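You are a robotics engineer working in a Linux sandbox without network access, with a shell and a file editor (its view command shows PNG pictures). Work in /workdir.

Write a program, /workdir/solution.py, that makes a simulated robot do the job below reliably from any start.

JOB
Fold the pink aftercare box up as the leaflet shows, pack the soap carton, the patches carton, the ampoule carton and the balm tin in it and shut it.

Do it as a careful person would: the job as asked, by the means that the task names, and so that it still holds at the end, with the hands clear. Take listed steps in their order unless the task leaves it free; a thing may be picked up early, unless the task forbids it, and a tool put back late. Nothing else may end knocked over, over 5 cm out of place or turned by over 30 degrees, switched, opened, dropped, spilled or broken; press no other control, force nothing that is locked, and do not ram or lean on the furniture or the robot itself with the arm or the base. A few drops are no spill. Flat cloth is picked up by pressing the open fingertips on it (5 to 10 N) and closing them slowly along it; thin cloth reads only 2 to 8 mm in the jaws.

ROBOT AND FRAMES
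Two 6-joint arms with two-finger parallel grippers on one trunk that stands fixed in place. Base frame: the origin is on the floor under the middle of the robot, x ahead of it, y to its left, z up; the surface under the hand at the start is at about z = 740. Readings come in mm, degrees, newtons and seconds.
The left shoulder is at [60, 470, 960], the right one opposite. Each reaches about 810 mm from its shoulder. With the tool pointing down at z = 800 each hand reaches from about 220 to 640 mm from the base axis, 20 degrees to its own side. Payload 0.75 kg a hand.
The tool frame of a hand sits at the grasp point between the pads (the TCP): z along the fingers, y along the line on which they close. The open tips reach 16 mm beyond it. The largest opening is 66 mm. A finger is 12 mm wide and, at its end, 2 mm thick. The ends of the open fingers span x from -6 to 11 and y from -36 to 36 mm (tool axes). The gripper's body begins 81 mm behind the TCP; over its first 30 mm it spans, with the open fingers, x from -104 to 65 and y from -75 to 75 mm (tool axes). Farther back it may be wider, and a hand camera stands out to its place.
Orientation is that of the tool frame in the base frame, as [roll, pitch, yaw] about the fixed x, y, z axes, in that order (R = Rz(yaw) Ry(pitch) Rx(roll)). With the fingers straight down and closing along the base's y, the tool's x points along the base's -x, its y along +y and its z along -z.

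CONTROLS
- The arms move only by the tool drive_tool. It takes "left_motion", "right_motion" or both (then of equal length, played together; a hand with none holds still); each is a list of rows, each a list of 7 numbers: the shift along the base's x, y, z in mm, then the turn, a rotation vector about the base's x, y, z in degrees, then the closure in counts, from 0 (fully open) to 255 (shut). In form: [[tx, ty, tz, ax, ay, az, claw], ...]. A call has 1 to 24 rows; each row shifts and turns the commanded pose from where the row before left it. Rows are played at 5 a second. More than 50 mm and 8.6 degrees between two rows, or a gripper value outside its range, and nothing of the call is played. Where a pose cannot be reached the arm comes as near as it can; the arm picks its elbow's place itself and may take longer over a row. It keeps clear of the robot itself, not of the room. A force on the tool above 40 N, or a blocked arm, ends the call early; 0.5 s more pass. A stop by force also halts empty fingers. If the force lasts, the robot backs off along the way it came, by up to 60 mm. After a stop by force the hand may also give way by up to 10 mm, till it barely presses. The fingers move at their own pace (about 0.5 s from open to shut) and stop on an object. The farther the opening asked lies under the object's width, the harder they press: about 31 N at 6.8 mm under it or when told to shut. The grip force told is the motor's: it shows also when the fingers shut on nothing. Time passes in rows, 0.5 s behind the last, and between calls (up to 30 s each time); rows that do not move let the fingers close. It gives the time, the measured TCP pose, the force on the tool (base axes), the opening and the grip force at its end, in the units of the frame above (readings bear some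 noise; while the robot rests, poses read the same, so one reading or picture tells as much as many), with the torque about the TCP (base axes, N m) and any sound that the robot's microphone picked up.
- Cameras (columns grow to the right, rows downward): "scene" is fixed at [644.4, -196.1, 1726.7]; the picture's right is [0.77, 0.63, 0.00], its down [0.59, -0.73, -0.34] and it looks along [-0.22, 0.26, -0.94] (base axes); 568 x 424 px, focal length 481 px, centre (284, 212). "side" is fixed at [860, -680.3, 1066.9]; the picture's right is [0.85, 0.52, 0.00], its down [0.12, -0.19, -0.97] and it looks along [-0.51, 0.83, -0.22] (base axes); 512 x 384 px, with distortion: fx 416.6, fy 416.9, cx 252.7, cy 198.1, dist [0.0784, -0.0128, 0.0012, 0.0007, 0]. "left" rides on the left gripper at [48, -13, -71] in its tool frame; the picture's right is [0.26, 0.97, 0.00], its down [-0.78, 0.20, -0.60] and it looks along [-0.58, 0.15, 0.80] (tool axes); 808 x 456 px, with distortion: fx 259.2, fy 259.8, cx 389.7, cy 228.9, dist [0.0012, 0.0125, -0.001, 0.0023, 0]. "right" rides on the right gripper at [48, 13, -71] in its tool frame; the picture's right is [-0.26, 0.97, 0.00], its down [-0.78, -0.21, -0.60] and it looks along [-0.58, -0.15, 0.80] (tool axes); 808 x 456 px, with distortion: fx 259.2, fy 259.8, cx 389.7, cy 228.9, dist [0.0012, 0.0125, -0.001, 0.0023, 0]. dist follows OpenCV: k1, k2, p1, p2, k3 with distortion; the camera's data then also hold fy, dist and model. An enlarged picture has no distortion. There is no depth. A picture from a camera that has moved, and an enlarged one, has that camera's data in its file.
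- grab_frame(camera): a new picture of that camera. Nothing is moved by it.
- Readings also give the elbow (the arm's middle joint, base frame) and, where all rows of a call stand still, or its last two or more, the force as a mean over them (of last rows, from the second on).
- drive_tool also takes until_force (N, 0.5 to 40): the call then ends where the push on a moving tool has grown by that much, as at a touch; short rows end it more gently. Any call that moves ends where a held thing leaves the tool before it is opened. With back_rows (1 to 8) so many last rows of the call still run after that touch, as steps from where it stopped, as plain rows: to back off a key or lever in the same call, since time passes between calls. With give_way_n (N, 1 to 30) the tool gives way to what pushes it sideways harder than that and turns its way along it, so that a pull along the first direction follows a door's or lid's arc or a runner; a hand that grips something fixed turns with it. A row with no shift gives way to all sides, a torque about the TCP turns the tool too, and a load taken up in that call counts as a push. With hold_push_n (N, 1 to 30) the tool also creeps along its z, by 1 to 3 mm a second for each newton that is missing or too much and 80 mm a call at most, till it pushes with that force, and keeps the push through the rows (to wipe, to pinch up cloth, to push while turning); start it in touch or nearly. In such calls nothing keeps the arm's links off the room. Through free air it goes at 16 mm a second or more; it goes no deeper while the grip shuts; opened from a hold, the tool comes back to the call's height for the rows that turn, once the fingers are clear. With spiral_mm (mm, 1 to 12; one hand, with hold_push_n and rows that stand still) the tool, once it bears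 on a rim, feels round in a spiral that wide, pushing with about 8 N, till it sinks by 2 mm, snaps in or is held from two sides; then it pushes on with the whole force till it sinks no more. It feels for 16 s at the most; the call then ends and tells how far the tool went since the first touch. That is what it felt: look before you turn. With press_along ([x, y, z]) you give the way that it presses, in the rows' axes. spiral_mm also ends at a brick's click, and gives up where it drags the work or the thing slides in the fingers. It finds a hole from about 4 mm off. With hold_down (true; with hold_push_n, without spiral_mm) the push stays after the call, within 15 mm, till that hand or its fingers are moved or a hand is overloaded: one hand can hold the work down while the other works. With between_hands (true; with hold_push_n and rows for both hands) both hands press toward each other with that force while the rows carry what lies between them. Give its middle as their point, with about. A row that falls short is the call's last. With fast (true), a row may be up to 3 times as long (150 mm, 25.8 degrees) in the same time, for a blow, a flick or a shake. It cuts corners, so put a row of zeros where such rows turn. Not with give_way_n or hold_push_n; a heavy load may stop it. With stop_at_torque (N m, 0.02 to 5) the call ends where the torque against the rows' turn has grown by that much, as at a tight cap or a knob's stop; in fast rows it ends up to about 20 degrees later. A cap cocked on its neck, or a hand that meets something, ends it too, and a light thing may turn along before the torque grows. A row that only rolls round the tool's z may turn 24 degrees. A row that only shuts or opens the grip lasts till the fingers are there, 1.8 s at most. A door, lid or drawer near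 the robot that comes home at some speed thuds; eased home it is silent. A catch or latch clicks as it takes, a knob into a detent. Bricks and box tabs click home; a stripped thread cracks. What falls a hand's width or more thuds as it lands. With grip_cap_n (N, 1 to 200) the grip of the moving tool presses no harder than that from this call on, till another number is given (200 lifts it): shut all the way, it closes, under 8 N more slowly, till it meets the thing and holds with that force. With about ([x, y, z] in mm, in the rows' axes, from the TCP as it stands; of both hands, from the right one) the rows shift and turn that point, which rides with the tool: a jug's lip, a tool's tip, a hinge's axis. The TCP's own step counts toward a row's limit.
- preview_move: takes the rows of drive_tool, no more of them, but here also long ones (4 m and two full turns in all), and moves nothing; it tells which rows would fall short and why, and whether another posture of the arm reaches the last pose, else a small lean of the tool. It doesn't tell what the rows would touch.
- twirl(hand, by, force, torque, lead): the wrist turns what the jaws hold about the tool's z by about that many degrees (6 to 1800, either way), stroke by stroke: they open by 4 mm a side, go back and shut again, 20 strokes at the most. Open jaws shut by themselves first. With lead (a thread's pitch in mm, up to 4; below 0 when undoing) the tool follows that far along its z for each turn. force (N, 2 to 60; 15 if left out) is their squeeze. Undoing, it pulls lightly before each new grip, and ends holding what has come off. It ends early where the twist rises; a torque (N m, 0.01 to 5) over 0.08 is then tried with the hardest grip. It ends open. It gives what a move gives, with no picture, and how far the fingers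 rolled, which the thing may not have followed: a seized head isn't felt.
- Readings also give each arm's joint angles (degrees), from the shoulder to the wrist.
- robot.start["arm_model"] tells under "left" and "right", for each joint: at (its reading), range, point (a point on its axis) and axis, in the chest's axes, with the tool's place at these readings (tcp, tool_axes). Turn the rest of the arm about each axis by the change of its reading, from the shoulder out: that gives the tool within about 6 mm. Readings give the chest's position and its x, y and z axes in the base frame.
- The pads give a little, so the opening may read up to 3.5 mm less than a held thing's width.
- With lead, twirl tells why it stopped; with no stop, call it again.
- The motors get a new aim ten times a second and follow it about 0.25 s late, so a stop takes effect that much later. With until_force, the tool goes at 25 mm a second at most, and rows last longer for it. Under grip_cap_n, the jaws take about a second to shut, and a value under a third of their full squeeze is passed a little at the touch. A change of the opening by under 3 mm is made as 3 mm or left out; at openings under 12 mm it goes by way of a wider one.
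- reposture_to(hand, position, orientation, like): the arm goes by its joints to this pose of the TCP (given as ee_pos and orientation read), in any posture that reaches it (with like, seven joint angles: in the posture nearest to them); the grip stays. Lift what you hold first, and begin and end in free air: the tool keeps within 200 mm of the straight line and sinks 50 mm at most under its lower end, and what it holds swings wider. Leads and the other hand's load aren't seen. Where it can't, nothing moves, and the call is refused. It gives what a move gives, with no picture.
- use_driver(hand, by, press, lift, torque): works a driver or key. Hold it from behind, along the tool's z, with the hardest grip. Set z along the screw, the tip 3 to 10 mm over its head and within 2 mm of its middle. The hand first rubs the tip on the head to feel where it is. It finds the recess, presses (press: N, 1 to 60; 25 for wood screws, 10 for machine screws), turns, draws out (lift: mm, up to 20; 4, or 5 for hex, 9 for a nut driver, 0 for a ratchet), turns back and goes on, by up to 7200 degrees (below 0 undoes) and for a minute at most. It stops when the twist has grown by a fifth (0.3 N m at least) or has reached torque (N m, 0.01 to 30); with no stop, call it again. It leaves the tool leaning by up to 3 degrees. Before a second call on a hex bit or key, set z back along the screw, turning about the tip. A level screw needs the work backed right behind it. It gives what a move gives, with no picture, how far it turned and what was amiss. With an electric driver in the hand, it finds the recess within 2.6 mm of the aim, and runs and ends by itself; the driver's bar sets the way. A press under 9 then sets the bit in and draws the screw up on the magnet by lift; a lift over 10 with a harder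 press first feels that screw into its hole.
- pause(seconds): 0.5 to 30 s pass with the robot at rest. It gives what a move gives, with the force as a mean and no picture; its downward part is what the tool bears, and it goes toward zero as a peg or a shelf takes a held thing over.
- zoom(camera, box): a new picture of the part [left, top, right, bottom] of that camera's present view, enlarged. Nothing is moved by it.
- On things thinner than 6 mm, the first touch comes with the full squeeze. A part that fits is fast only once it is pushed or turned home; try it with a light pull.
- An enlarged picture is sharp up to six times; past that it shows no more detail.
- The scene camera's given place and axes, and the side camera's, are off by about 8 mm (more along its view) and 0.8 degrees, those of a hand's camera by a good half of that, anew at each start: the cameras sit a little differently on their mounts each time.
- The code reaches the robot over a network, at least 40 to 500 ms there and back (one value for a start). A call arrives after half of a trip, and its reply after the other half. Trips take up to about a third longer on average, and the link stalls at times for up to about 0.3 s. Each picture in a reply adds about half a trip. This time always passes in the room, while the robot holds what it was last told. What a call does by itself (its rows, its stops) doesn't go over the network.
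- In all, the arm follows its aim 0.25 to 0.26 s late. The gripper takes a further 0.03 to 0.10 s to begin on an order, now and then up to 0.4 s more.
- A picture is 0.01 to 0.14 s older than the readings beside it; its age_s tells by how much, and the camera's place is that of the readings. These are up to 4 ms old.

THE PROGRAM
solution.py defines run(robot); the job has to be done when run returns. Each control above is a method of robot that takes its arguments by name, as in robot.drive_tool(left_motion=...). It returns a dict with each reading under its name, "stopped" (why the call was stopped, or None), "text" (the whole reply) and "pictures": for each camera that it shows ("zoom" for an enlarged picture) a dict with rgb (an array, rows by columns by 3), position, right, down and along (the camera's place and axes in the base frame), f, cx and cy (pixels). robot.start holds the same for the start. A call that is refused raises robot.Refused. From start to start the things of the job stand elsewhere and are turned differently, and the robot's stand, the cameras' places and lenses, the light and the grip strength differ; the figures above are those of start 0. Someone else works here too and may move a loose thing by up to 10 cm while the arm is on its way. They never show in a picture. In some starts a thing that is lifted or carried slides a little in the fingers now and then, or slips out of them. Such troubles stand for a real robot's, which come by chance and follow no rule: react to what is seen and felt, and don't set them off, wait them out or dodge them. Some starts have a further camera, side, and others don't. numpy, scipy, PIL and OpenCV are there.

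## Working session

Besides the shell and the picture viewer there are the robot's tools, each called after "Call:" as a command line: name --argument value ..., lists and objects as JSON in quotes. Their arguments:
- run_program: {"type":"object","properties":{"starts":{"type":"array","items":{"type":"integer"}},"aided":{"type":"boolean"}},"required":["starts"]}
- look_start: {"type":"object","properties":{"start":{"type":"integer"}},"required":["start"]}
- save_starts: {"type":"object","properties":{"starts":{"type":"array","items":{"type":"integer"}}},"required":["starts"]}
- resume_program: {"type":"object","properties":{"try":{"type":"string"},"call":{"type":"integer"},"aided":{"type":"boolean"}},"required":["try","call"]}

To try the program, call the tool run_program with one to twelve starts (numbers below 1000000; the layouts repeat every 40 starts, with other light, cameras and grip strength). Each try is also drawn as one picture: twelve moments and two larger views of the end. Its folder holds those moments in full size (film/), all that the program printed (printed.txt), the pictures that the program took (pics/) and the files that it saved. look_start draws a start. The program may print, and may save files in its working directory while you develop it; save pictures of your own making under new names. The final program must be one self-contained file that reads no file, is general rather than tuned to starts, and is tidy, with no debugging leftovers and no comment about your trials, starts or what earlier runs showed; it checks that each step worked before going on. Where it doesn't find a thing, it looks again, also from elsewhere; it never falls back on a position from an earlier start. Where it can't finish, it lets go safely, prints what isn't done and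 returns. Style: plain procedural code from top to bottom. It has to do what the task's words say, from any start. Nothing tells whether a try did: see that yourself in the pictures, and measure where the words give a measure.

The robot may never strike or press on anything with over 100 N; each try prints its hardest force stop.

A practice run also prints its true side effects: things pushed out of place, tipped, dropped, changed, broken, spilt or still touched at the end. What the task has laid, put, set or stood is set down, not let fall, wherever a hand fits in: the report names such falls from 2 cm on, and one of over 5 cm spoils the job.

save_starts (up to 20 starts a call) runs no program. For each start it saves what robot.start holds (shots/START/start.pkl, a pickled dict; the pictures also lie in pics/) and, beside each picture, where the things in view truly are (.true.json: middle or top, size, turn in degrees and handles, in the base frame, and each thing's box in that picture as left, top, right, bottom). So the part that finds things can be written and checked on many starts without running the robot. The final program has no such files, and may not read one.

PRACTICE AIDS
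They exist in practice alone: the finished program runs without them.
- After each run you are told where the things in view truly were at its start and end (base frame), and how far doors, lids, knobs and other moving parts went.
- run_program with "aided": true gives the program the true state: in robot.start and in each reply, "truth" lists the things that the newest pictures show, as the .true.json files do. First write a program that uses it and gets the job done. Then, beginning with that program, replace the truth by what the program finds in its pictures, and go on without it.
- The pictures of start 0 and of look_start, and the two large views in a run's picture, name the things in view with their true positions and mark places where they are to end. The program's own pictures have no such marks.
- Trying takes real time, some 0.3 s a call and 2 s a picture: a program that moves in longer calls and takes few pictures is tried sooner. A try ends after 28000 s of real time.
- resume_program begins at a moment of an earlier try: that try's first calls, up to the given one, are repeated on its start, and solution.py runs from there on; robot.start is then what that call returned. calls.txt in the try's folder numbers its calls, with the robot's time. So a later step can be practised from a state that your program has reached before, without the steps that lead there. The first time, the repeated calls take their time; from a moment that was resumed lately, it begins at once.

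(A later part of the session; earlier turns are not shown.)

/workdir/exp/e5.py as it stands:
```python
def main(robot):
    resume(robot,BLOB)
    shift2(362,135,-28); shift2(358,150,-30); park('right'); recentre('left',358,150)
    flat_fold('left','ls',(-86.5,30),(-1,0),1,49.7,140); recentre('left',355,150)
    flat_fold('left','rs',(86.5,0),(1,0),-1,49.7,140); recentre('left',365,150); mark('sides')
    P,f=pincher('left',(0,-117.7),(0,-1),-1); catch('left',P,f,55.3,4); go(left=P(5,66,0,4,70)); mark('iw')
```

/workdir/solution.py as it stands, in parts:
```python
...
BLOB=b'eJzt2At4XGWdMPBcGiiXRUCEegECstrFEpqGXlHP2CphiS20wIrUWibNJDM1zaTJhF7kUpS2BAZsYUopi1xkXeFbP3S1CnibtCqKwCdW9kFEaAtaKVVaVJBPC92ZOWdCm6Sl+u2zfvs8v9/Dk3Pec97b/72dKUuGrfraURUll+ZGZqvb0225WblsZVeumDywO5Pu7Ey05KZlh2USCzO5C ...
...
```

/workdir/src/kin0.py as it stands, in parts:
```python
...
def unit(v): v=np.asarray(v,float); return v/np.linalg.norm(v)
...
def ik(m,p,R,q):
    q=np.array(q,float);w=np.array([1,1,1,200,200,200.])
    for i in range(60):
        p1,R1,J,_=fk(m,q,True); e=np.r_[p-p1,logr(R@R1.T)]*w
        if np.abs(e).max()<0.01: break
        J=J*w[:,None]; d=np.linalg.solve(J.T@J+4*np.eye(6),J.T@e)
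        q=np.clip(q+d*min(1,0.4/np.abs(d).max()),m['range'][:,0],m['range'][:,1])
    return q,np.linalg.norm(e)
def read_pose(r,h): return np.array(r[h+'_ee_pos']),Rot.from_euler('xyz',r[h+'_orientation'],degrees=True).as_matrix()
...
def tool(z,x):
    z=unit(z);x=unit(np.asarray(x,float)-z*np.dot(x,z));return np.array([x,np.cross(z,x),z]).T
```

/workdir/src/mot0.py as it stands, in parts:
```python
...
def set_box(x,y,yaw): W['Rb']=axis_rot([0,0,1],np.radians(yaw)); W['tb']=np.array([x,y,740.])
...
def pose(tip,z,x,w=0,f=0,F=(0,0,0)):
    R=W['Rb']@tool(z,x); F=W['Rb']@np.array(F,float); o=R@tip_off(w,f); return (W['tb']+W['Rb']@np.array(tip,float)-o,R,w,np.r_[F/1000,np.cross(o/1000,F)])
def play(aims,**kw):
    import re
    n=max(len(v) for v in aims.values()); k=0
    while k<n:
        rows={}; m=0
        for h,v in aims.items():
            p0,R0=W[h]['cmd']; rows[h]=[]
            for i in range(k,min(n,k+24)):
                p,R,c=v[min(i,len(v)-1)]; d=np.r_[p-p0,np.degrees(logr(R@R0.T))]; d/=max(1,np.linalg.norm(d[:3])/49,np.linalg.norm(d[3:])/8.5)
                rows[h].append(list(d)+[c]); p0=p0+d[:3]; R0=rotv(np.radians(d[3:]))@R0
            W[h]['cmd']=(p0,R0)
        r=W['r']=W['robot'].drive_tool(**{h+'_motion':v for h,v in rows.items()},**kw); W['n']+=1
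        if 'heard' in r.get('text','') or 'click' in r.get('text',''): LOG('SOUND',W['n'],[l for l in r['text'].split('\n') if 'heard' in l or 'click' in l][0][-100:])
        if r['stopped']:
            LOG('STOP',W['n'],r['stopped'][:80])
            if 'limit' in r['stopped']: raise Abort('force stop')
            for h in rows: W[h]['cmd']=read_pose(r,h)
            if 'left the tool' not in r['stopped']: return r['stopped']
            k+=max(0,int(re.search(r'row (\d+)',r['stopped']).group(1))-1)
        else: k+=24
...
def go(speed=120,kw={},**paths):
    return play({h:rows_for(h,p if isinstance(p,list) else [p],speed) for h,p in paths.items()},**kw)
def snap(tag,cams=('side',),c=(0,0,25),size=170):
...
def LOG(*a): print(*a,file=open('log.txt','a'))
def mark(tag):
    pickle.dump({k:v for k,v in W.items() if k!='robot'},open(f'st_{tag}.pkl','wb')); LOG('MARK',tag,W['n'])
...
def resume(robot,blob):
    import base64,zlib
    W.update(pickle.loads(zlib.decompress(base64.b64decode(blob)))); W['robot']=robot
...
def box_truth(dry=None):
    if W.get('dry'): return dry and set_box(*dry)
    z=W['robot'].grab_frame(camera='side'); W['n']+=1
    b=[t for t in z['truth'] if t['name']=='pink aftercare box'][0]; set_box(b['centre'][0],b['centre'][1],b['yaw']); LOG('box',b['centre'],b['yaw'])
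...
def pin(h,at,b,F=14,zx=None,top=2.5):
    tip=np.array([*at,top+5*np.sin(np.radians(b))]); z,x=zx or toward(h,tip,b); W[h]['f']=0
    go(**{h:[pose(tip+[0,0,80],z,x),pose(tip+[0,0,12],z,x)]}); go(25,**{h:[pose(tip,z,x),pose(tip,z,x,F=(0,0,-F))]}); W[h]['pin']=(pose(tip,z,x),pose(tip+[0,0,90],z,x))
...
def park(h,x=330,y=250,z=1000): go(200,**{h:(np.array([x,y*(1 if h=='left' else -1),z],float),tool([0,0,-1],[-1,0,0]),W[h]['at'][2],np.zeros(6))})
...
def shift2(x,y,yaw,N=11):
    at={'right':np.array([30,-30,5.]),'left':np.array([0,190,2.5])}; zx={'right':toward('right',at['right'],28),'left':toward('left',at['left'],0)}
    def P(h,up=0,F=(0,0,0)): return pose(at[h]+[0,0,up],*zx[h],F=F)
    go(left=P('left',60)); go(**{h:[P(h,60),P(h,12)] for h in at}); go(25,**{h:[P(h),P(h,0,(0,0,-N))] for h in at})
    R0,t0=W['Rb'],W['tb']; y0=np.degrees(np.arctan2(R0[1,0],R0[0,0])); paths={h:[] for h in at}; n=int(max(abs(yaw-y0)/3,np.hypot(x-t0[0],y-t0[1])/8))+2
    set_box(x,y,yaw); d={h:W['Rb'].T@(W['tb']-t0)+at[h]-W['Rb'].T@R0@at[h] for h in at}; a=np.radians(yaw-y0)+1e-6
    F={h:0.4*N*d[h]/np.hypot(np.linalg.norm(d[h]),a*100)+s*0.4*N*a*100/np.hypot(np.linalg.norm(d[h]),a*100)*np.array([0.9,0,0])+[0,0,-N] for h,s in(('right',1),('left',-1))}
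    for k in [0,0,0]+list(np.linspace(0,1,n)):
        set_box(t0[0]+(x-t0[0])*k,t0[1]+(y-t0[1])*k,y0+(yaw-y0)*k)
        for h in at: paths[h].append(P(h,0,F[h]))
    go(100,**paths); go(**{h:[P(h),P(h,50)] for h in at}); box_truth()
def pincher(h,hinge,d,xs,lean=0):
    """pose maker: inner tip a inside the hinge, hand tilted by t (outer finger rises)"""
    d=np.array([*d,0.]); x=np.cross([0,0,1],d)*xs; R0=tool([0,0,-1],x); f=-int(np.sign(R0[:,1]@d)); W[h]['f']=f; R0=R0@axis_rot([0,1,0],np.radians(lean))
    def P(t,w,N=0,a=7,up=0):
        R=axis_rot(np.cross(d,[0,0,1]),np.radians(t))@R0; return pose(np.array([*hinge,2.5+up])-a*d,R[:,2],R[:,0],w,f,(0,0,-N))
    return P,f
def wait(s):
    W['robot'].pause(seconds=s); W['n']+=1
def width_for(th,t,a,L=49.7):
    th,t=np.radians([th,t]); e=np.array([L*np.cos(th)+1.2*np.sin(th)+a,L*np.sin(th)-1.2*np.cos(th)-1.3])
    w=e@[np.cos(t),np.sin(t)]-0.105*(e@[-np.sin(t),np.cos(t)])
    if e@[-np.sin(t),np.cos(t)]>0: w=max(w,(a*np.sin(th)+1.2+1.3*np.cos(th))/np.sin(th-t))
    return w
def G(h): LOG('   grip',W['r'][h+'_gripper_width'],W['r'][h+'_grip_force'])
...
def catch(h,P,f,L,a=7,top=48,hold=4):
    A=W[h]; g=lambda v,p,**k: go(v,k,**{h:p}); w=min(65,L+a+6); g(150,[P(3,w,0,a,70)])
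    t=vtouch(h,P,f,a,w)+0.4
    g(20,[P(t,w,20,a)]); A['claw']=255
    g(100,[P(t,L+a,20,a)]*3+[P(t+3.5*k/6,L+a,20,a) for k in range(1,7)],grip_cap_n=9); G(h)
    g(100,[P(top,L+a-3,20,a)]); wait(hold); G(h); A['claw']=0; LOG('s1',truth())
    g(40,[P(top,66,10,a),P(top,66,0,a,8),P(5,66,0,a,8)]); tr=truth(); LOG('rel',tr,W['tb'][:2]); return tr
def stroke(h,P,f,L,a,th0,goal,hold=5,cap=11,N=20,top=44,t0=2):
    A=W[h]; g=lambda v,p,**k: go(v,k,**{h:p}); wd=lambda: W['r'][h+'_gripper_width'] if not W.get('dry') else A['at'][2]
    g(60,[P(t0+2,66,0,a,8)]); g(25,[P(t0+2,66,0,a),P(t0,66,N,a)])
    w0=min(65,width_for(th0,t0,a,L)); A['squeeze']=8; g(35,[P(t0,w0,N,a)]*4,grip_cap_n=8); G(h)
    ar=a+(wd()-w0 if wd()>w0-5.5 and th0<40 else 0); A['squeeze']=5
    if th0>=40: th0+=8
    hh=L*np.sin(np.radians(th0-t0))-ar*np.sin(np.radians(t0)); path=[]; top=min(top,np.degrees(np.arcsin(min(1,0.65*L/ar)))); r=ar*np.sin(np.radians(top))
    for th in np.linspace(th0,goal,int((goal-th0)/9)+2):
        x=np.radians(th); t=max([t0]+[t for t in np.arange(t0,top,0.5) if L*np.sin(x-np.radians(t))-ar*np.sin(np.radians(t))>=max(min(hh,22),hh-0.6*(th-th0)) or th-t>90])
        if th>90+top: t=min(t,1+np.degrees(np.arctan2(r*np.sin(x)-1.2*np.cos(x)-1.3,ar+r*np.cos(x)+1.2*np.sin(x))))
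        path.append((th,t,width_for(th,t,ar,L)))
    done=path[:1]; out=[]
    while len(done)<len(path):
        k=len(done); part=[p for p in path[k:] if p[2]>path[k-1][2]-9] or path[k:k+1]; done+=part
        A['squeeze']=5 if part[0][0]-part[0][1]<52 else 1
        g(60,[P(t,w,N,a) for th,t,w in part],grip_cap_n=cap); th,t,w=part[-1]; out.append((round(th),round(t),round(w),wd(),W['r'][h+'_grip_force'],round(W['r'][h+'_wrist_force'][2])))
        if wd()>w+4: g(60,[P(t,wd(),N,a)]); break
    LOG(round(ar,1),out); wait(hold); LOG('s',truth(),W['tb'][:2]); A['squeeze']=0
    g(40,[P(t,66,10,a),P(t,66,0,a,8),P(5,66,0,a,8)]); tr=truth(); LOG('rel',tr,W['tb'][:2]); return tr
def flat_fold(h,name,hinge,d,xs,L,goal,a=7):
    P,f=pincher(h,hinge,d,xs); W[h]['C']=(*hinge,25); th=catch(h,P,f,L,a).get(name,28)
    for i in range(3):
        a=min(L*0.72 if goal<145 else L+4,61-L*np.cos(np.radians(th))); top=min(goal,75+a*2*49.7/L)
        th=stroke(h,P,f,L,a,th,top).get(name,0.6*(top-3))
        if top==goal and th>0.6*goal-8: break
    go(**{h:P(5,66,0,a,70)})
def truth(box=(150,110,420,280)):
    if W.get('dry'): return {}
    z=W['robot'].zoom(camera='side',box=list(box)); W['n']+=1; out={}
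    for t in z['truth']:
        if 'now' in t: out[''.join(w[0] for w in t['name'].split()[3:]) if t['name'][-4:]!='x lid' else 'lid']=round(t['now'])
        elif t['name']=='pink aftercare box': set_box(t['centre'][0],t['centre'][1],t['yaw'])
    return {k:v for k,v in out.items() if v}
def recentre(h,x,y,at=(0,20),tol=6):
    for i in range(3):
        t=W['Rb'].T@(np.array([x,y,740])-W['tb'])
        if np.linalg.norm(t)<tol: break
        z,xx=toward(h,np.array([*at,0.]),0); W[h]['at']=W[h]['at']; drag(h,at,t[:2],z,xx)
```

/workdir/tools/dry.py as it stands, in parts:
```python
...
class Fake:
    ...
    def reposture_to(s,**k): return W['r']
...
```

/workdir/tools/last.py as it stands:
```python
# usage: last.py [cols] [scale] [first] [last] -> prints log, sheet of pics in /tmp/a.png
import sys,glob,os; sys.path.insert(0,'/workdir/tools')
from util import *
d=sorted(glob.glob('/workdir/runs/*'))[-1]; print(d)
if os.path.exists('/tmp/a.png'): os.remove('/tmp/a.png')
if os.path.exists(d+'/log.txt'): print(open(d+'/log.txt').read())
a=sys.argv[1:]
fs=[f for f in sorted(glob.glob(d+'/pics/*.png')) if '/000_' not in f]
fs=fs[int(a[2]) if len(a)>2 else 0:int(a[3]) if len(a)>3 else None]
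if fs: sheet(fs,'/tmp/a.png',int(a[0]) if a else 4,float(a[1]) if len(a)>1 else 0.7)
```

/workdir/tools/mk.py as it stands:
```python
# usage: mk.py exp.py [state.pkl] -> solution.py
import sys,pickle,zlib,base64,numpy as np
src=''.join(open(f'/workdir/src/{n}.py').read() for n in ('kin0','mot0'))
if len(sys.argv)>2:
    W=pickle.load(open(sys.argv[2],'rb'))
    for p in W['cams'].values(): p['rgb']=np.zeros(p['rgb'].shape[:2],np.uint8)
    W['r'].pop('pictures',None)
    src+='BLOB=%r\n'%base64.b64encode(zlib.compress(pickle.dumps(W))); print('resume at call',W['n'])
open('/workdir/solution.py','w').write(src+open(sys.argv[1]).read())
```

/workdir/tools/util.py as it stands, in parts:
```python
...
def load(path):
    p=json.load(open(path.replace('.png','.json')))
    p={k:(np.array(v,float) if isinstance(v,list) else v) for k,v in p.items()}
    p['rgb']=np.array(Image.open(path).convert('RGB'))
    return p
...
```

```bash
cd /workdir; cat > /tmp/t.py <<'EOF'
exec(open('/workdir/src/kin0.py').read()+open('/workdir/src/mot0.py').read())
W.update(pickle.load(open('/workdir/runs/021_start5/st_canon.pkl','rb')))
def tab(h,hinge,d,xs,lean=0,a=7,w=50):
    P,f=pincher(h,hinge,d,xs,lean); M=W[h]['M']; q=np.radians([0,20,90,0,70,0]); out=[]
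    for t in (-3,10,20,30,40,47):
        p,R,_,_=P(t,w,0,a); q,e=ik(M,p,R,q); out.append('%s%s'%(np.degrees(q[3:]).round().astype(int).tolist(),'!' if e>1 else ''))
    print(h,hinge,xs,*out)
for C in [(358,150,-32),(350,150,-45)]:
    set_box(*C); print(C)
    tab('left',(86.5,0),(1,0),1); tab('left',(86.5,0),(1,0),-1); tab('left',(86.5,-30),(1,0),-1,a=36); tab('left',(82,194),(1,0),1);tab('left',(82,194),(1,0),-1); tab('left',(-82,194),(-1,0),1); tab('left',(0,240),(0,1),1); tab('left',(0,-118),(0,-1),-1); tab('left',(-86,30),(-1,0),1)
    tab('right',(86.5,-35),(1,0),-1,12); tab('right',(86.5,-35),(1,0),-1,-12)
EOF
python /tmp/t.py
```

```text
(358, 150, -32)
left (86.5, 0) 1 [1, 68, -78] [-3, 46, -75] [-10, 30, -68] [-30, 16, -47] [-106, 11, 29] [-138, 20, 62]
left (86.5, 0) -1 [1, 67, 101] [-3, 46, 105] [-9, 30, 111] [-30, 15, 132] [-108, 11, 175]! [-140, 20, 175]!
left (86.5, -30) -1 [1, 63, 105] [-4, 43, 110] [-13, 28, 119] [-42, 15, 148] [-109, 15, 175]! [-134, 23, 175]!
left (82, 194) 1 [-1, 65, -98] [2, 44, -101] [7, 28, -106] [26, 12, -125] [127, 9, -175]! [153, 20, -175]!
left (82, 194) -1 [0, 65, 81] [2, 44, 79] [8, 28, 73] [27, 13, 53] [124, 10, -44] [151, 20, -71]
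left (-82, 194) 1 [2, 28, 73] [-3, 47, 79] [-5, 60, 81] [-6, 74, 82] [-6, 87, 83] [-7, 95, 83]
left (0, 240) 1 [4, 49, -23] [-14, 44, -4] [-29, 44, 12] [-42, 48, 26] [-53, 54, 38] [-59, 59, 45]
left (0, -118) -1 [-3, 56, 33] [12, 47, 18] [27, 44, 3] [44, 44, -14] [58, 47, -30] [66, 52, -39]
left (-86, 30) 1 [-2, 27, 106] [3, 46, 100] [5, 60, 99] [6, 73, 98] [6, 86, 97] [7, 95, 97]
right (86.5, -35) -1 [2, 85, -4]! [-9, 86, 3]! [-17, 87, 8]! [-25, 88, 13]! [-33, 91, 18]! [-38, 93, 21]!
right (86.5, -35) -1 [4, 75, -4]! [-10, 72, 2]! [-22, 71, 7]! [-31, 98, -3]! [-41, 97, -2]! [-48, 96, -2]!
(350, 150, -45)
left (86.5, 0) 1 [0, 67, -88] [-1, 45, -87] [-2, 28, -85] [-8, 12, -79] [23, -6, -111] [9, -18, -96]
left (86.5, 0) -1 [0, 67, 92] [0, 45, 92] [-2, 28, 94] [-6, 12, 98] [18, -6, 75] [7, -18, 85]
left (86.5, -30) -1 [0, 61, 95] [-1, 41, 97] [-5, 25, 101] [-23, 9, 119] [-151, 10, 175]! [-164, 22, 175]!
left (82, 194) 1 [-1, 72, -107] [4, 50, -112] [12, 34, -120] [32, 21, -140] [85, 15, -175]! [118, 20, -175]!
left (82, 194) -1 [-1, 73, 72] [4, 50, 68] [13, 35, 60] [33, 21, 39] [83, 16, -12] [116, 21, -46]
left (-82, 194) 1 [3, 33, 59] [-5, 51, 68] [-9, 64, 72] [-11, 78, 73] [-13, 91, 74] [-14, 100, 74]
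left (0, 240) 1 [3, 56, -32] [-12, 48, -17] [-27, 45, -2] [-43, 45, 15] [-57, 49, 29] [-64, 53, 38]
left (0, -118) -1 [-4, 51, 23] [14, 46, 6] [28, 45, -9] [42, 48, -24] [53, 54, -36] [59, 59, -43]
left (-86, 30) 1 [0, 27, 88] [0, 46, 88] [-1, 60, 89] [-1, 74, 89] [-1, 87, 89] [-1, 96, 89]
right (86.5, -35) -1 [5, 104, 11]! [-6, 107, 14]! [-14, 110, 17]! [-22, 113, 19]! [-29, 116, 22]! [-34, 118, 24]!
right (86.5, -35) -1 [1, 59, 12] [-14, 68, 20] [-23, 78, 22]! [-33, 103, 11]! [-41, 97, 17]! [-47, 102, 14]!
```

```bash
cd /workdir; sed -i "s/shift2(362,135,-28); shift2(358,150,-30); park('right'); recentre('left',358,150)/shift2(362,135,-28); shift2(358,150,-30); park('right'); recentre('left',372,165)/; s/(-86.5,30)/(-86.5,35)/; s/(86.5,0),(1,0),-1/(86.5,0),(1,0),1/" exp/e5.py; python tools/mk.py exp/e5.py runs/021_start5/st_canon.pkl; python tools/dry.py | tr '\n' ' '| cut -c1-1500
```

```text
resume at call 50
V s1 rel 17.1 s rel 35.8 s rel V s1 rel   call 113 {'lpitch': 12} 17.1 s   call 118 {'lpitch': 12} rel 35.8 s   call 128 {'lpitch': 12} rel V s1 rel  
```

Call:
resume_program --try "021_start5" --call 50 --aided true

```text
start 5: the program ran to its end; ended at 358 s after 147 calls; force stops 0; side effects: none; picture: runs/032_start5/film.png
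truly, at the start (base frame, mm): pink aftercare box middle [338.0, 89.0, 741.0], turned -21.0 degrees; soap carton middle [477.0, -87.0, 758.0], turned -48.0 degrees; pink aftercare box inside top [339.0, 91.0, 743.0], turned -21.0 degrees; patches carton middle [626.0, -88.0, 757.0], turned -48.0 degrees; ampoule carton middle [559.0, -13.0, 757.0], turned -48.0 degrees; balm tin middle [544.0, -161.0, 757.0], turned -48.0 degrees; pink aftercare box back wall middle [371.0, 176.0, 741.0], turned to -0.0 degrees (shut 90.0, open 0.0); pink aftercare box front wall middle [306.0, 3.0, 741.0], turned to -0.0 degrees (shut 90.0, open 0.0); pink aftercare box left side middle [233.0, 129.0, 741.0], turned to -0.0 degrees (shut 90.0, open 0.0); pink aftercare box right side middle [443.0, 50.0, 741.0], turned to -0.0 degrees (shut 90.0, open 0.0); pink aftercare box left back ear middle [266.0, 215.0, 741.0], turned to 0.0 degrees (shut 90.0, open 0.0); pink aftercare box wall top middle [295.0, -24.0, 741.0], turned to -0.0 degrees (shut 90.0, open 0.0); pink aftercare box right back ear middle [475.0, 136.0, 741.0], turned to 0.0 degrees (shut 90.0, open 0.0); pink aftercare box left front ear middle [201.0, 42.0, 741.0], turned to -0.0 degrees (shut 90.0, open 0.0); pink aftercare box right front ear middle [410.0, -37.0, 741.0], turned to -0.0 degrees (shut 90.0, open 0.0); pink aftercare box inner wall middle [285.0, -51.0, 741.0], turned to -0.0 degrees (shut 90.0, open 0.0)
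truly, at the end (base frame, mm): pink aftercare box middle [356.0, 160.0, 742.0], turned -33.0 degrees; soap carton middle [480.0, -94.0, 758.0], turned -46.0 degrees; pink aftercare box inside top [357.0, 161.0, 743.0], turned -33.0 degrees; patches carton middle [628.0, -90.0, 757.0], turned -46.0 degrees; ampoule carton middle [559.0, -18.0, 757.0], turned -46.0 degrees; balm tin middle [549.0, -166.0, 757.0], turned -46.0 degrees; pink aftercare box inner wall middle [275.0, 35.0, 751.0], turned to 12.7 degrees (shut 90.0, open 0.0); pink aftercare box wall top middle [290.0, 58.0, 742.0], turned to 7.2 degrees (shut 90.0, open 0.0); pink aftercare box front wall middle [306.0, 82.0, 742.0], turned to -0.0 degrees (shut 90.0, open 0.0); pink aftercare box left front ear middle [230.0, 131.0, 767.0], turned to 0.5 degrees (shut 90.0, open 0.0); pink aftercare box right front ear middle [400.0, 21.0, 743.0], turned to 0.5 degrees (shut 90.0, open 0.0); pink aftercare box left side middle [280.0, 209.0, 767.0], turned to 80.4 degrees (shut 90.0, open 0.0); pink aftercare box right side middle [450.0, 99.0, 743.0], turned to 2.3 degrees (shut 90.0, open 0.0); pink aftercare box back wall middle [406.0, 237.0, 742.0], turned to 0.0 degrees (shut 90.0, open 0.0); pink aftercare box left back ear middle [329.0, 286.0, 767.0], turned to -0.5 degrees (shut 90.0, open 0.0); pink aftercare box right back ear middle [500.0, 176.0, 743.0], turned to 0.0 degrees (shut 90.0, open 0.0)
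truly, parts that move: pink aftercare box back wall turns from 90 (shut) to 0 (open) degrees: -0 at the start, -0 to -0 on the way, 0 at the end; pink aftercare box front wall turns from 90 (shut) to 0 (open) degrees: -0 at the start, -0.1 to 0.6 on the way, -0 at the end; pink aftercare box left side turns from 90 (shut) to 0 (open) degrees: -0 at the start, -0 to 137.7 on the way, 80.4 at the end; pink aftercare box right side turns from 90 (shut) to 0 (open) degrees: -0 at the start, -0 to 4.1 on the way, 2.3 at the end; pink aftercare box left back ear turns from 90 (shut) to 0 (open) degrees: 0 at the start, -6.8 to 0 on the way, -0.5 at the end; pink aftercare box wall top turns from 90 (shut) to 0 (open) degrees: -0 at the start, -0 to 24.7 on the way, 7.2 at the end; pink aftercare box right back ear turns from 90 (shut) to 0 (open) degrees: 0 at the start, 0 to 0 on the way, 0 at the end; pink aftercare box left front ear turns from 90 (shut) to 0 (open) degrees: -0 at the start, -6.7 to 0.5 on the way, 0.5 at the end
```

```bash
cd /workdir; python tools/last.py 4 0.5
```

```text
/workdir/runs/032_start5
box [370.0, 135.0, 742.0] -33.0
box [362.0, 150.0, 742.0] -29.0
box [375.0, 168.0, 742.0] -29.0
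V 1.6 -0.7 0.1 0.7 -3.0
   grip 52.5 7.4
   grip 49.2 6.1
s1 {'ls': 51}
rel {'ls': 26, 'fw': 1} [379. 165.]
   grip 62.0 6.6
18.0 [(67, 31, 54, 51.2, 7.7, 22), (83, 43, 49, 45.9, 8.9, 24), (91, 44, 44, 45.5, 9.1, 28), (99, 44, 38, 45.5, 8.9, 31)]
s {'ls': 78} [380. 164.]
rel {'ls': 44} [383. 163.]
   grip 53.5 3.8
25.2 [(93, 42, 48, 42.2, 0.1, 19), (101, 44, 43, 38.9, 0.0, 22), (109, 44, 36, 32.3, 0.1, 23), (117, 44, 29, 25.7, 0.0, 22), (125, 44, 22, 18.8, 0.2, 24)]
s {'ls': 126} [381. 163.]
rel {'ls': 73} [384. 162.]
   grip 41.6 3.0
STOP 109 stopped in row 1 (left hand): the held thing left the tool; the commanded pose i
35.8 [(123, 44, 33, 30.4, 0.0, 22), (132, 44, 27, 25.1, 0.0, 22), (140, 43, 23, 22.4, 3.4, 8)]
s {'ls': 137, 'lbe': -6, 'lfe': -6} [383. 162.]
rel {'ls': 81} [388. 159.]
box [370.0, 154.0, 742.0] -32.0
box [354.0, 148.0, 742.0] -32.0
V 1.2 -1.5 -2.7 -2.5 -0.6
   grip 58.7 7.3
   grip 0.0 20.7
s1 {'rs': 2, 'ls': 81}
rel {'rs': 2, 'ls': 81} [348. 152.]
   grip 63.7 7.4
13.7 [(63, 44, 56, 51.2, 0.0, 6), (80, 44, 48, 40.6, 0.0, 13), (89, 44, 42, 36.0, 0.0, 19), (98, 44, 36, 35.3, 0.0, 16)]
s {'rs': 3, 'ls': 81} [343. 156.]
rel {'rs': 3, 'ls': 81} [339. 159.]
   grip 63.4 4.2
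13.5 [(63, 44, 56, 50.8, 0.1, 8), (81, 44, 47, 40.3, 0.1, 19), (89, 44, 42, 35.6, 0.0, 18), (98, 44, 36, 35.3, 0.1, 16)]
s {'rs': 3, 'ls': 81} [333. 163.]
rel {'rs': 3, 'ls': 81} [328. 167.]
   grip 63.4 7.1
13.5 [(63, 44, 56, 50.2, 0.1, 13), (81, 44, 47, 40.9, 0.0, 16), (89, 44, 42, 34.6, 0.1, 13), (98, 44, 36, 35.0, 0.0, 16)]
s {'rs': 2, 'ls': 80} [324. 170.]
rel {'rs': 2, 'ls': 80} [320. 173.]
box [332.0, 167.0, 741.0] -32.0
box [342.0, 161.0, 742.0] -32.0
box [352.0, 156.0, 742.0] -31.0
MARK sides 185
V 1.1 -1.7 1.1 1.4 -4.0
   grip 56.8 7.6
   grip 51.2 6.3
s1 {'iw': 32, 'wt': 21, 'ls': 80, 'rs': 2}
rel {'iw': 13, 'wt': 7, 'ls': 80, 'rs': 2} [356. 160.]
MARK iw 197
```

```bash
cd /workdir
python - <<'EOF'
s=open('src/mot0.py').read()
s=s.replace("for h in rows: W[h]['cmd']=read_pose(r,h)","for h in rows: W[h]['cmd']=read_pose(r,h); W[h]['lost']=True")
s=s.replace("""    w0=min(65,width_for(th0,t0,a,L)); A['squeeze']=8; g(35,[P(t0,w0,N,a)]*4,grip_cap_n=8); G(h)
    ar=a+(wd()-w0 if wd()>w0-5.5 and th0<40 else 0); A['squeeze']=5
    if th0>=40: th0+=8
""","""    w0=min(65,width_for(th0,t0,a,L)); ar=a
    if th0<50: A['squeeze']=8; g(35,[P(t0,w0,N,a)]*4,grip_cap_n=8); G(h); ar=a+(wd()-w0 if wd()>w0-5.5 and th0<40 else 0)
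    if th0>=40: th0+=8
""")
s=s.replace("tr=truth(); LOG('rel',tr,W['tb'][:2]); return tr","resync(h); tr=truth(); LOG('rel',tr,W['tb'][:2]); return tr")
s+='''def resync(h,force=False):
    a=W[h]
    if a.pop('lost',False) or force:
        p,R=a['cmd']; W['r']=W['robot'].reposture_to(hand=h,position=list(p),orientation=list(Rot.from_matrix(R).as_euler('xyz',degrees=True)),like=W['r'][h+'_joint angles']); W['n']+=1
def lean(bx,by):
    return unit([np.tan(np.radians(bx)),np.tan(np.radians(by)),-1])
def ear(h,sx,sy,tilts,x,goal=145,r=40,z=18):
    f=-sx*int(np.sign(tool([0,0,-1],x)[0,1])); W[h]['f']=f; path=[]
    for e in (-15,10,35,60,80,100,115,130,goal):
        k=(e+15)/160; zz=lean(*(np.array(tilts[0])*(1-k)+np.array(tilts[1])*k)); c,s=np.cos(np.radians(e)),np.sin(np.radians(e)); R=tool(zz,x)
        u=np.array([-sx*s,sy*c,0]); n=np.array([sx*c,sy*s,0])
        pts=np.array([[i*(5+.32*d),j*f*(2+.47*d)-f*0.1*d*(j-1),-d] for d in (0,30) for i in (-1,1) for j in (0,1)])@R.T
        p=np.array([sx*(86.5+5),sy*63.3,z])+r*u+(1.2-(pts@n).min())*n
        w=np.clip(np.interp(e,(100,130),(106,95))-sx*p[0],0,66); path.append((p,zz,w))
    P=lambda i,up=0,dw=0: pose(path[i][0]+[0,0,up],path[i][1],x,min(66,path[i][2]+dw),f)
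    LOG([(p.round()[:2].tolist(),round(w)) for p,_,w in path])
    go(**{h:[P(0,70),P(0)]}); go(50,**{h:[P(i) for i in range(1,5)]}); LOG('e80',truth()); snap('',('side',),(sx*60,sy*60,25),130)
    go(50,**{h:[P(i) for i in range(5,9)]}); wait(4); LOG('egoal',truth()); snap('',('side',h),(sx*60,sy*60,25),130); wait(2)
    go(60,**{h:[P(7),P(6),P(5),P(4),P(3),P(3,70)]}); resync(h); LOG('rel',truth(),W['tb'][:2])
'''
open('src/mot0.py','w').write(s)
EOF
cat > exp/e5.py <<'EOF'
def main(robot):
    resume(robot,BLOB); resync('left',True); truth()
    flat_fold('left','rs',(86.5,0),(1,0),1,49.7,140); recentre('left',365,150); mark('sides')
    P,f=pincher('left',(0,-117.7),(0,-1),-1); catch('left',P,f,55.3,4); go(left=P(5,66,0,4,70)); recentre('left',378,115); mark('iw')
    pin('left',(0,45),0,16,(lean(0,-22),(0,-1,0)))
    ear('right',1,-1,((0,5),(0,18)),(0,-1,0)); mark('fr')
    ear('right',-1,-1,((-8,3),(0,18)),(0,-1,0)); mark('fl')
EOF
python tools/mk.py exp/e5.py runs/032_start5/st_sides.pkl; python tools/dry.py | tr '\n' ' '| cut -c1-1500
```

```text
resume at call 185
V   call 193 {'lpitch': 11} s1   call 195 {'lpitch': 11} rel   call 200 {'lpitch': 11} 17.1 s   call 205 {'lpitch': 11} rel   call 208 {'lpitch': 11} 35.8 s   call 214 {'lpitch': 11} rel V s1 rel [([122.0, -96.0], 0), ([103.0, -106.0], 3), ([85.0, -108.0], 21), ([65.0, -98.0], 41), ([54.0, -82.0], 52), ([51.0, -64.0], 55), ([53.0, -51.0], 48), ([58.0, -41.0], 37), ([65.0, -33.0], 30)] e80  egoal  rel [([-126.0, -96.0], 0), ([-107.0, -107.0], 0), ([-87.0, -109.0], 19), ([-66.0, -99.0], 40), ([-54.0, -82.0], 52), ([-51.0, -64.0], 55), ([-53.0, -51.0], 48), ([-58.0, -41.0], 37), ([-65.0, -33.0], 30)]   call 242 {'rplat': 2}   call 243 {'rplat': 4} e80    call 244 {'rplat': 10, 'rlim': 9} egoal    call 247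 {'rplat': 10} rel  
```

```bash
cd /workdir; sed -i "s/((-8,3),(0,18)),(0,-1,0))/((-16,3),(-8,18)),(0,-1,0),z=21)/" exp/e5.py; python tools/mk.py exp/e5.py runs/032_start5/st_sides.pkl; python tools/dry.py | tr '\n' ' '| grep -o "call [0-9]* {'r[^}]*}"
```

```text
resume at call 185
call 242 {'rplat': 8}
call 243 {'rplat': 10}
call 247 {'rplat': 17}
```

Call:
resume_program --try "032_start5" --call 185 --aided true

```text
start 5: the program ran to its end; ended at 516 s after 96 calls; force stops 0; side effects: care box is still touched; picture: runs/033_start5/film.png
truly, at the start (base frame, mm): pink aftercare box middle [338.0, 89.0, 741.0], turned -21.0 degrees; soap carton middle [477.0, -87.0, 758.0], turned -48.0 degrees; pink aftercare box inside top [339.0, 91.0, 743.0], turned -21.0 degrees; patches carton middle [626.0, -88.0, 757.0], turned -48.0 degrees; ampoule carton middle [559.0, -13.0, 757.0], turned -48.0 degrees; balm tin middle [544.0, -161.0, 757.0], turned -48.0 degrees; pink aftercare box back wall middle [371.0, 176.0, 741.0], turned to -0.0 degrees (shut 90.0, open 0.0); pink aftercare box front wall middle [306.0, 3.0, 741.0], turned to -0.0 degrees (shut 90.0, open 0.0); pink aftercare box left side middle [233.0, 129.0, 741.0], turned to -0.0 degrees (shut 90.0, open 0.0); pink aftercare box right side middle [443.0, 50.0, 741.0], turned to -0.0 degrees (shut 90.0, open 0.0); pink aftercare box left back ear middle [266.0, 215.0, 741.0], turned to 0.0 degrees (shut 90.0, open 0.0); pink aftercare box wall top middle [295.0, -24.0, 741.0], turned to -0.0 degrees (shut 90.0, open 0.0); pink aftercare box right back ear middle [475.0, 136.0, 741.0], turned to 0.0 degrees (shut 90.0, open 0.0); pink aftercare box left front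 ear middle [201.0, 42.0, 741.0], turned to -0.0 degrees (shut 90.0, open 0.0); pink aftercare box right front ear middle [410.0, -37.0, 741.0], turned to -0.0 degrees (shut 90.0, open 0.0); pink aftercare box inner wall middle [285.0, -51.0, 741.0], turned to -0.0 degrees (shut 90.0, open 0.0)
truly, at the end (base frame, mm): pink aftercare box middle [382.0, 113.0, 741.0], turned -20.0 degrees; soap carton middle [480.0, -94.0, 758.0], turned -46.0 degrees; pink aftercare box inside top [383.0, 115.0, 743.0], turned -20.0 degrees; patches carton middle [628.0, -90.0, 757.0], turned -46.0 degrees; ampoule carton middle [559.0, -18.0, 757.0], turned -46.0 degrees; balm tin middle [549.0, -166.0, 757.0], turned -46.0 degrees; pink aftercare box back wall middle [414.0, 200.0, 742.0], turned to 0.2 degrees (shut 90.0, open 0.0); pink aftercare box left front ear middle [266.0, 57.0, 767.0], turned to 0.8 degrees (shut 90.0, open 0.0); pink aftercare box left back ear middle [328.0, 231.0, 767.0], turned to -1.3 degrees (shut 90.0, open 0.0); pink aftercare box left side middle [297.0, 144.0, 767.0], turned to 81.2 degrees (shut 90.0, open 0.0); pink aftercare box right back ear middle [500.0, 168.0, 766.0], turned to -6.1 degrees (shut 90.0, open 0.0); pink aftercare box right side middle [466.0, 83.0, 767.0], turned to 83.5 degrees (shut 90.0, open 0.0); pink aftercare box lid middle [444.0, 282.0, 742.0], turned to -0.1 degrees (shut 90.0, open 0.0); pink aftercare box front wall middle [351.0, 27.0, 741.0], turned to -0.0 degrees (shut 90.0, open 0.0); pink aftercare box wall top middle [341.0, 0.0, 742.0], turned to 0.0 degrees (shut 90.0, open 0.0); pink aftercare box inner wall middle [331.0, -27.0, 742.0], turned to 1.3 degrees (shut 90.0, open 0.0)
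truly, parts that move: pink aftercare box back wall turns from 90 (shut) to 0 (open) degrees: -0 at the start, -0.1 to 0.5 on the way, 0.2 at the end; pink aftercare box front wall turns from 90 (shut) to 0 (open) degrees: -0 at the start, -1.8 to 0.6 on the way, -0 at the end; pink aftercare box left side turns from 90 (shut) to 0 (open) degrees: -0 at the start, -0 to 137.7 on the way, 81.2 at the end; pink aftercare box right side turns from 90 (shut) to 0 (open) degrees: -0 at the start, -0 to 142.8 on the way, 83.5 at the end; pink aftercare box left back ear turns from 90 (shut) to 0 (open) degrees: 0 at the start, -6.8 to 0 on the way, -1.3 at the end; pink aftercare box wall top turns from 90 (shut) to 0 (open) degrees: -0 at the start, -0 to 2.1 on the way, 0 at the end; pink aftercare box right back ear turns from 90 (shut) to 0 (open) degrees: 0 at the start, -18.3 to 0 on the way, -6.1 at the end; pink aftercare box left front ear turns from 90 (shut) to 0 (open) degrees: -0 at the start, -6.7 to 3.8 on the way, 0.8 at the end
```

```bash
cd /workdir; python tools/last.py 4 0.6 -10 | cut -c1-220 | grep -v '^\[('
```

```text
/workdir/runs/033_start5
V 1.4 -1.9 -0.1 0.2 -3.5
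   grip 59.1 7.7
   grip 47.5 7.1
s1 {'rs': 52, 'ls': 80}
rel {'rs': 26, 'ls': 80} [338. 164.]
   grip 64.4 6.1
20.4 [(67, 30, 56, 52.1, 3.2, 8), (83, 42, 50, 45.5, 0.4, 13), (91, 44, 46, 43.6, 9.9, 23), (99, 44, 40, 43.6, 10.5, 20), (108, 44, 34, 43.6, 10.1, 22)]
s {'rs': 66, 'ls': 80} [322. 175.]
rel {'rs': 36, 'ls': 80, 'lfe': 3} [313. 187.]
   grip 58.1 5.5
18.9 [(81, 38, 49, 42.6, 0.1, 10), (90, 44, 46, 39.6, 0.0, 23), (99, 44, 39, 36.6, 0.2, 23), (108, 44, 32, 29.7, 0.1, 24), (117, 44, 25, 20.8, 0.1, 19)]
s {'rs': 124, 'ls': 80, 'lfe': 4} [312. 189.]
rel {'rs': 69, 'ls': 80, 'lfe': 2} [313. 190.]
35.8 [(116, 43, 38, 36.0, 0.0, 26), (124, 44, 32, 30.4, 0.0, 26), (140, 43, 23, 23.8, 5.7, 21)]
s {'rs': 143, 'rfe': -18, 'rbe': -18, 'ls': 80, 'lfe': 2} [313. 190.]
rel {'rs': 84, 'rfe': -6, 'rbe': -6, 'ls': 80, 'lfe': 3} [312. 191.]
box [368.0, 147.0, 742.0] -25.0
MARK sides 238
V 1.1 -1.6 -0.0 0.5 -3.1
   grip 56.8 7.4
   grip 26.4 0.0
s1 {'fw': -2, 'wt': 2, 'lfe': 1, 'rfe': -6, 'ls': 80, 'rs': 83, 'rbe': -6}
rel {'wt': 1, 'lfe': 1, 'rfe': -6, 'ls': 80, 'rs': 83, 'rbe': -6} [356. 150.]
box [382.0, 114.0, 742.0] -20.0
MARK iw 255
e80 {'rfe': 7, 'rbe': -6, 'rs': 114, 'ls': 80, 'fw': -2, 'wt': 1, 'iw': 1}
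 261 {'box': [382.0, 114.0, 742.0, -20.0, 1], 'rfe': 7, 'rbe': -6, 'rs': 114, 'ls': 80, 'fw': -2, 'wt': 1, 'iw': 1} ('l', [-4.2, 47.4, 3.0], [-2.2, 1.0, 22.5]) ('r', [79.1, -86.4, 19.4], [-3.7, -13.0, 3.8])
egoal {'rs': 123, 'rbe': -6, 'ls': 80, 'iw': 1}
 266 {'box': [382.0, 114.0, 741.0, -20.0, 0], 'rs': 123, 'rbe': -6, 'ls': 80, 'iw': 1} ('l', [-4.3, 47.4, 2.8], [-2.3, 0.2, 23.1]) ('r', [77.5, -33.2, 20.6], [-4.4, -8.5, 3.0])
rel {'rfe': 1, 'ls': 80, 'rbe': -6, 'rs': 84, 'iw': 1} [381. 114.]
MARK fr 269
e80 {'lfe': 2, 'lbe': -1, 'ls': 134, 'fw': -1, 'rbe': -6, 'wt': 1, 'rs': 84, 'iw': 1}
 273 {'box': [382.0, 114.0, 742.0, -20.0, 0], 'lfe': 2, 'lbe': -1, 'ls': 134, 'fw': -1, 'rbe': -6, 'wt': 1, 'rs': 84, 'iw': 1} ('l', [-4.1, 47.2, 2.9], [-2.0, 0.5, 21.2]) ('r', [-72.9, -80.9, 21.8], [-10.5, -10.7, 4.7])
egoal {'ls': 130, 'lfe': -1, 'lbe': -1, 'rbe': -6, 'rs': 84, 'iw': 1}
 278 {'box': [382.0, 114.0, 741.0, -20.0, 0], 'ls': 130, 'lfe': -1, 'lbe': -1, 'rbe': -6, 'rs': 84, 'iw': 1} ('l', [-4.0, 47.4, 2.7], [-1.4, 0.7, 24.3]) ('r', [-74.0, -28.7, 23.2], [-5.2, -9.2, 3.8])
rel {'lfe': 1, 'lbe': -1, 'ls': 81, 'rbe': -6, 'rs': 84, 'iw': 1} [382. 113.]
MARK fl 281
```

View /tmp/a.png

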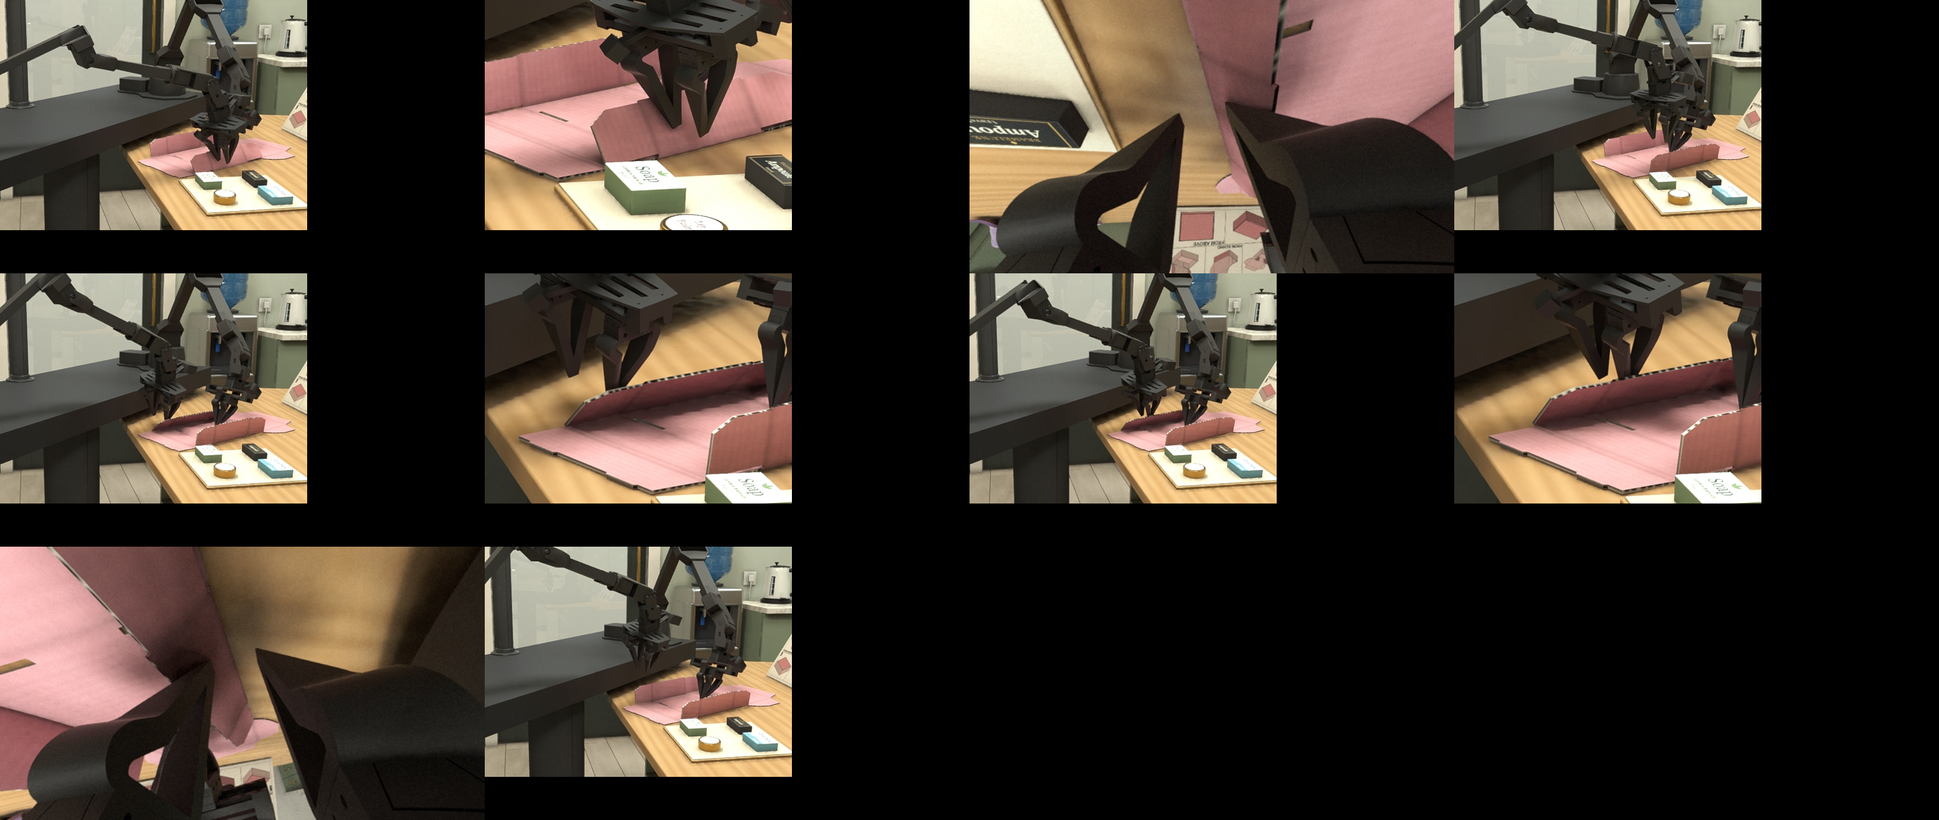

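```bash
cd /workdir
python - <<'EOF'
s=open('src/mot0.py').read()
i=s.index('def ear(')
s=s[:i]+'''def ear(h,sx,sy,bx=(4,0),by=(8,20),goal=145,z=13):
    x=(0,sy,0); f=-sx*int(np.sign(tool([0,0,-1],x)[0,1])); W[h]['f']=f; path=[]
    # (inner tip x, y, width, k): outer pad pushes first, then the inner finger takes over
    for xb,y,w,k in ((68,111,36,0),(54,111,32,0),(40,108,30,.3),(34,98,22,.6),(37,85,8,1),(43,68,0,1),(45,66,0,1),(47,66,58,1),(51,50,53,1),(58,39,42,1),(67,32,27,1)):
        zz=lean(-sx*(bx[0]+(bx[1]-bx[0])*k),-sy*(by[0]+(by[1]-by[0])*k)); path.append((np.array([sx*xb,sy*y,z]),zz,w))
    P=lambda i,up=0: pose(path[i][0]+[0,0,up],path[i][1],x,path[i][2],f)
    C=(sx*60,sy*60,25)
    go(**{h:[P(0,70),P(0)]}); go(50,**{h:[P(i) for i in range(1,4)]}); LOG('e45',truth()); go(50,**{h:[P(i) for i in range(4,8)]}); LOG('e90',truth()); snap('',('side',),C,130)
    go(50,**{h:[P(i) for i in range(8,11)]}); wait(4); LOG('egoal',truth()); snap('',('side',),C,130); wait(2)
    go(60,**{h:[P(9),P(8),P(7),pose([sx*50,sy*88,z],path[7][1],x,58,f),pose([sx*50,sy*88,z+70],path[7][1],x,58,f)]}); resync(h); LOG('rel',truth(),W['tb'][:2])
def settle(x,y,yaw,tol=7):
    for i in range(4):
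        y0=np.degrees(np.arctan2(W['Rb'][1,0],W['Rb'][0,0]))
        if abs(y0-yaw)<3 and np.hypot(*(W['tb'][:2]-[x,y]))<tol: break
        shift2(x,y,yaw)
    park('right')
'''
s=s.replace("go(left=P('left',60)); go(**{h:[P(h,60),P(h,12)] for h in at})","go(left=P('left',80)); go(**{h:[P(h,80),P(h,12)] for h in at})").replace("go(**{h:[P(h),P(h,50)] for h in at}); box_truth()","go(**{h:[P(h),P(h,80)] for h in at}); box_truth()").replace("'right':np.array([30,-30,5.])","'right':np.array([20,-10,5.])")
open('src/mot0.py','w').write(s)
EOF
cat > exp/e5.py <<'EOF'
def main(robot):
    resume(robot,BLOB); settle(378,115,-32)
    for k in range(2):
        P,f=pincher('left',(0,-117.7),(0,-1),-1); tr=catch('left',P,f,55.3,5); go(left=P(5,66,0,4,70))
        if tr.get('iw',10)>6: break
    pin('left',(0,45),0,16,(lean(0,-22),(0,-1,0))); truth(); mark('iw')
    ear('right',1,-1); mark('fr')
    ear('right',-1,-1,(-6,-6),(3,20),z=15); mark('fl')
EOF
python tools/mk.py exp/e5.py runs/033_start5/st_iw.pkl; python tools/dry.py | tr '\n' ' '| cut -c1-1000
```

```text
resume at call 255
V s1 rel e45 e90  egoal  rel   call 281 {'rplat': 10}   call 282 {'rplat': 16} e45   call 283 {'rplat': 11} e90    call 284 {'rplat': 14} egoal    call 287 {'rplat': 7} rel  
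```

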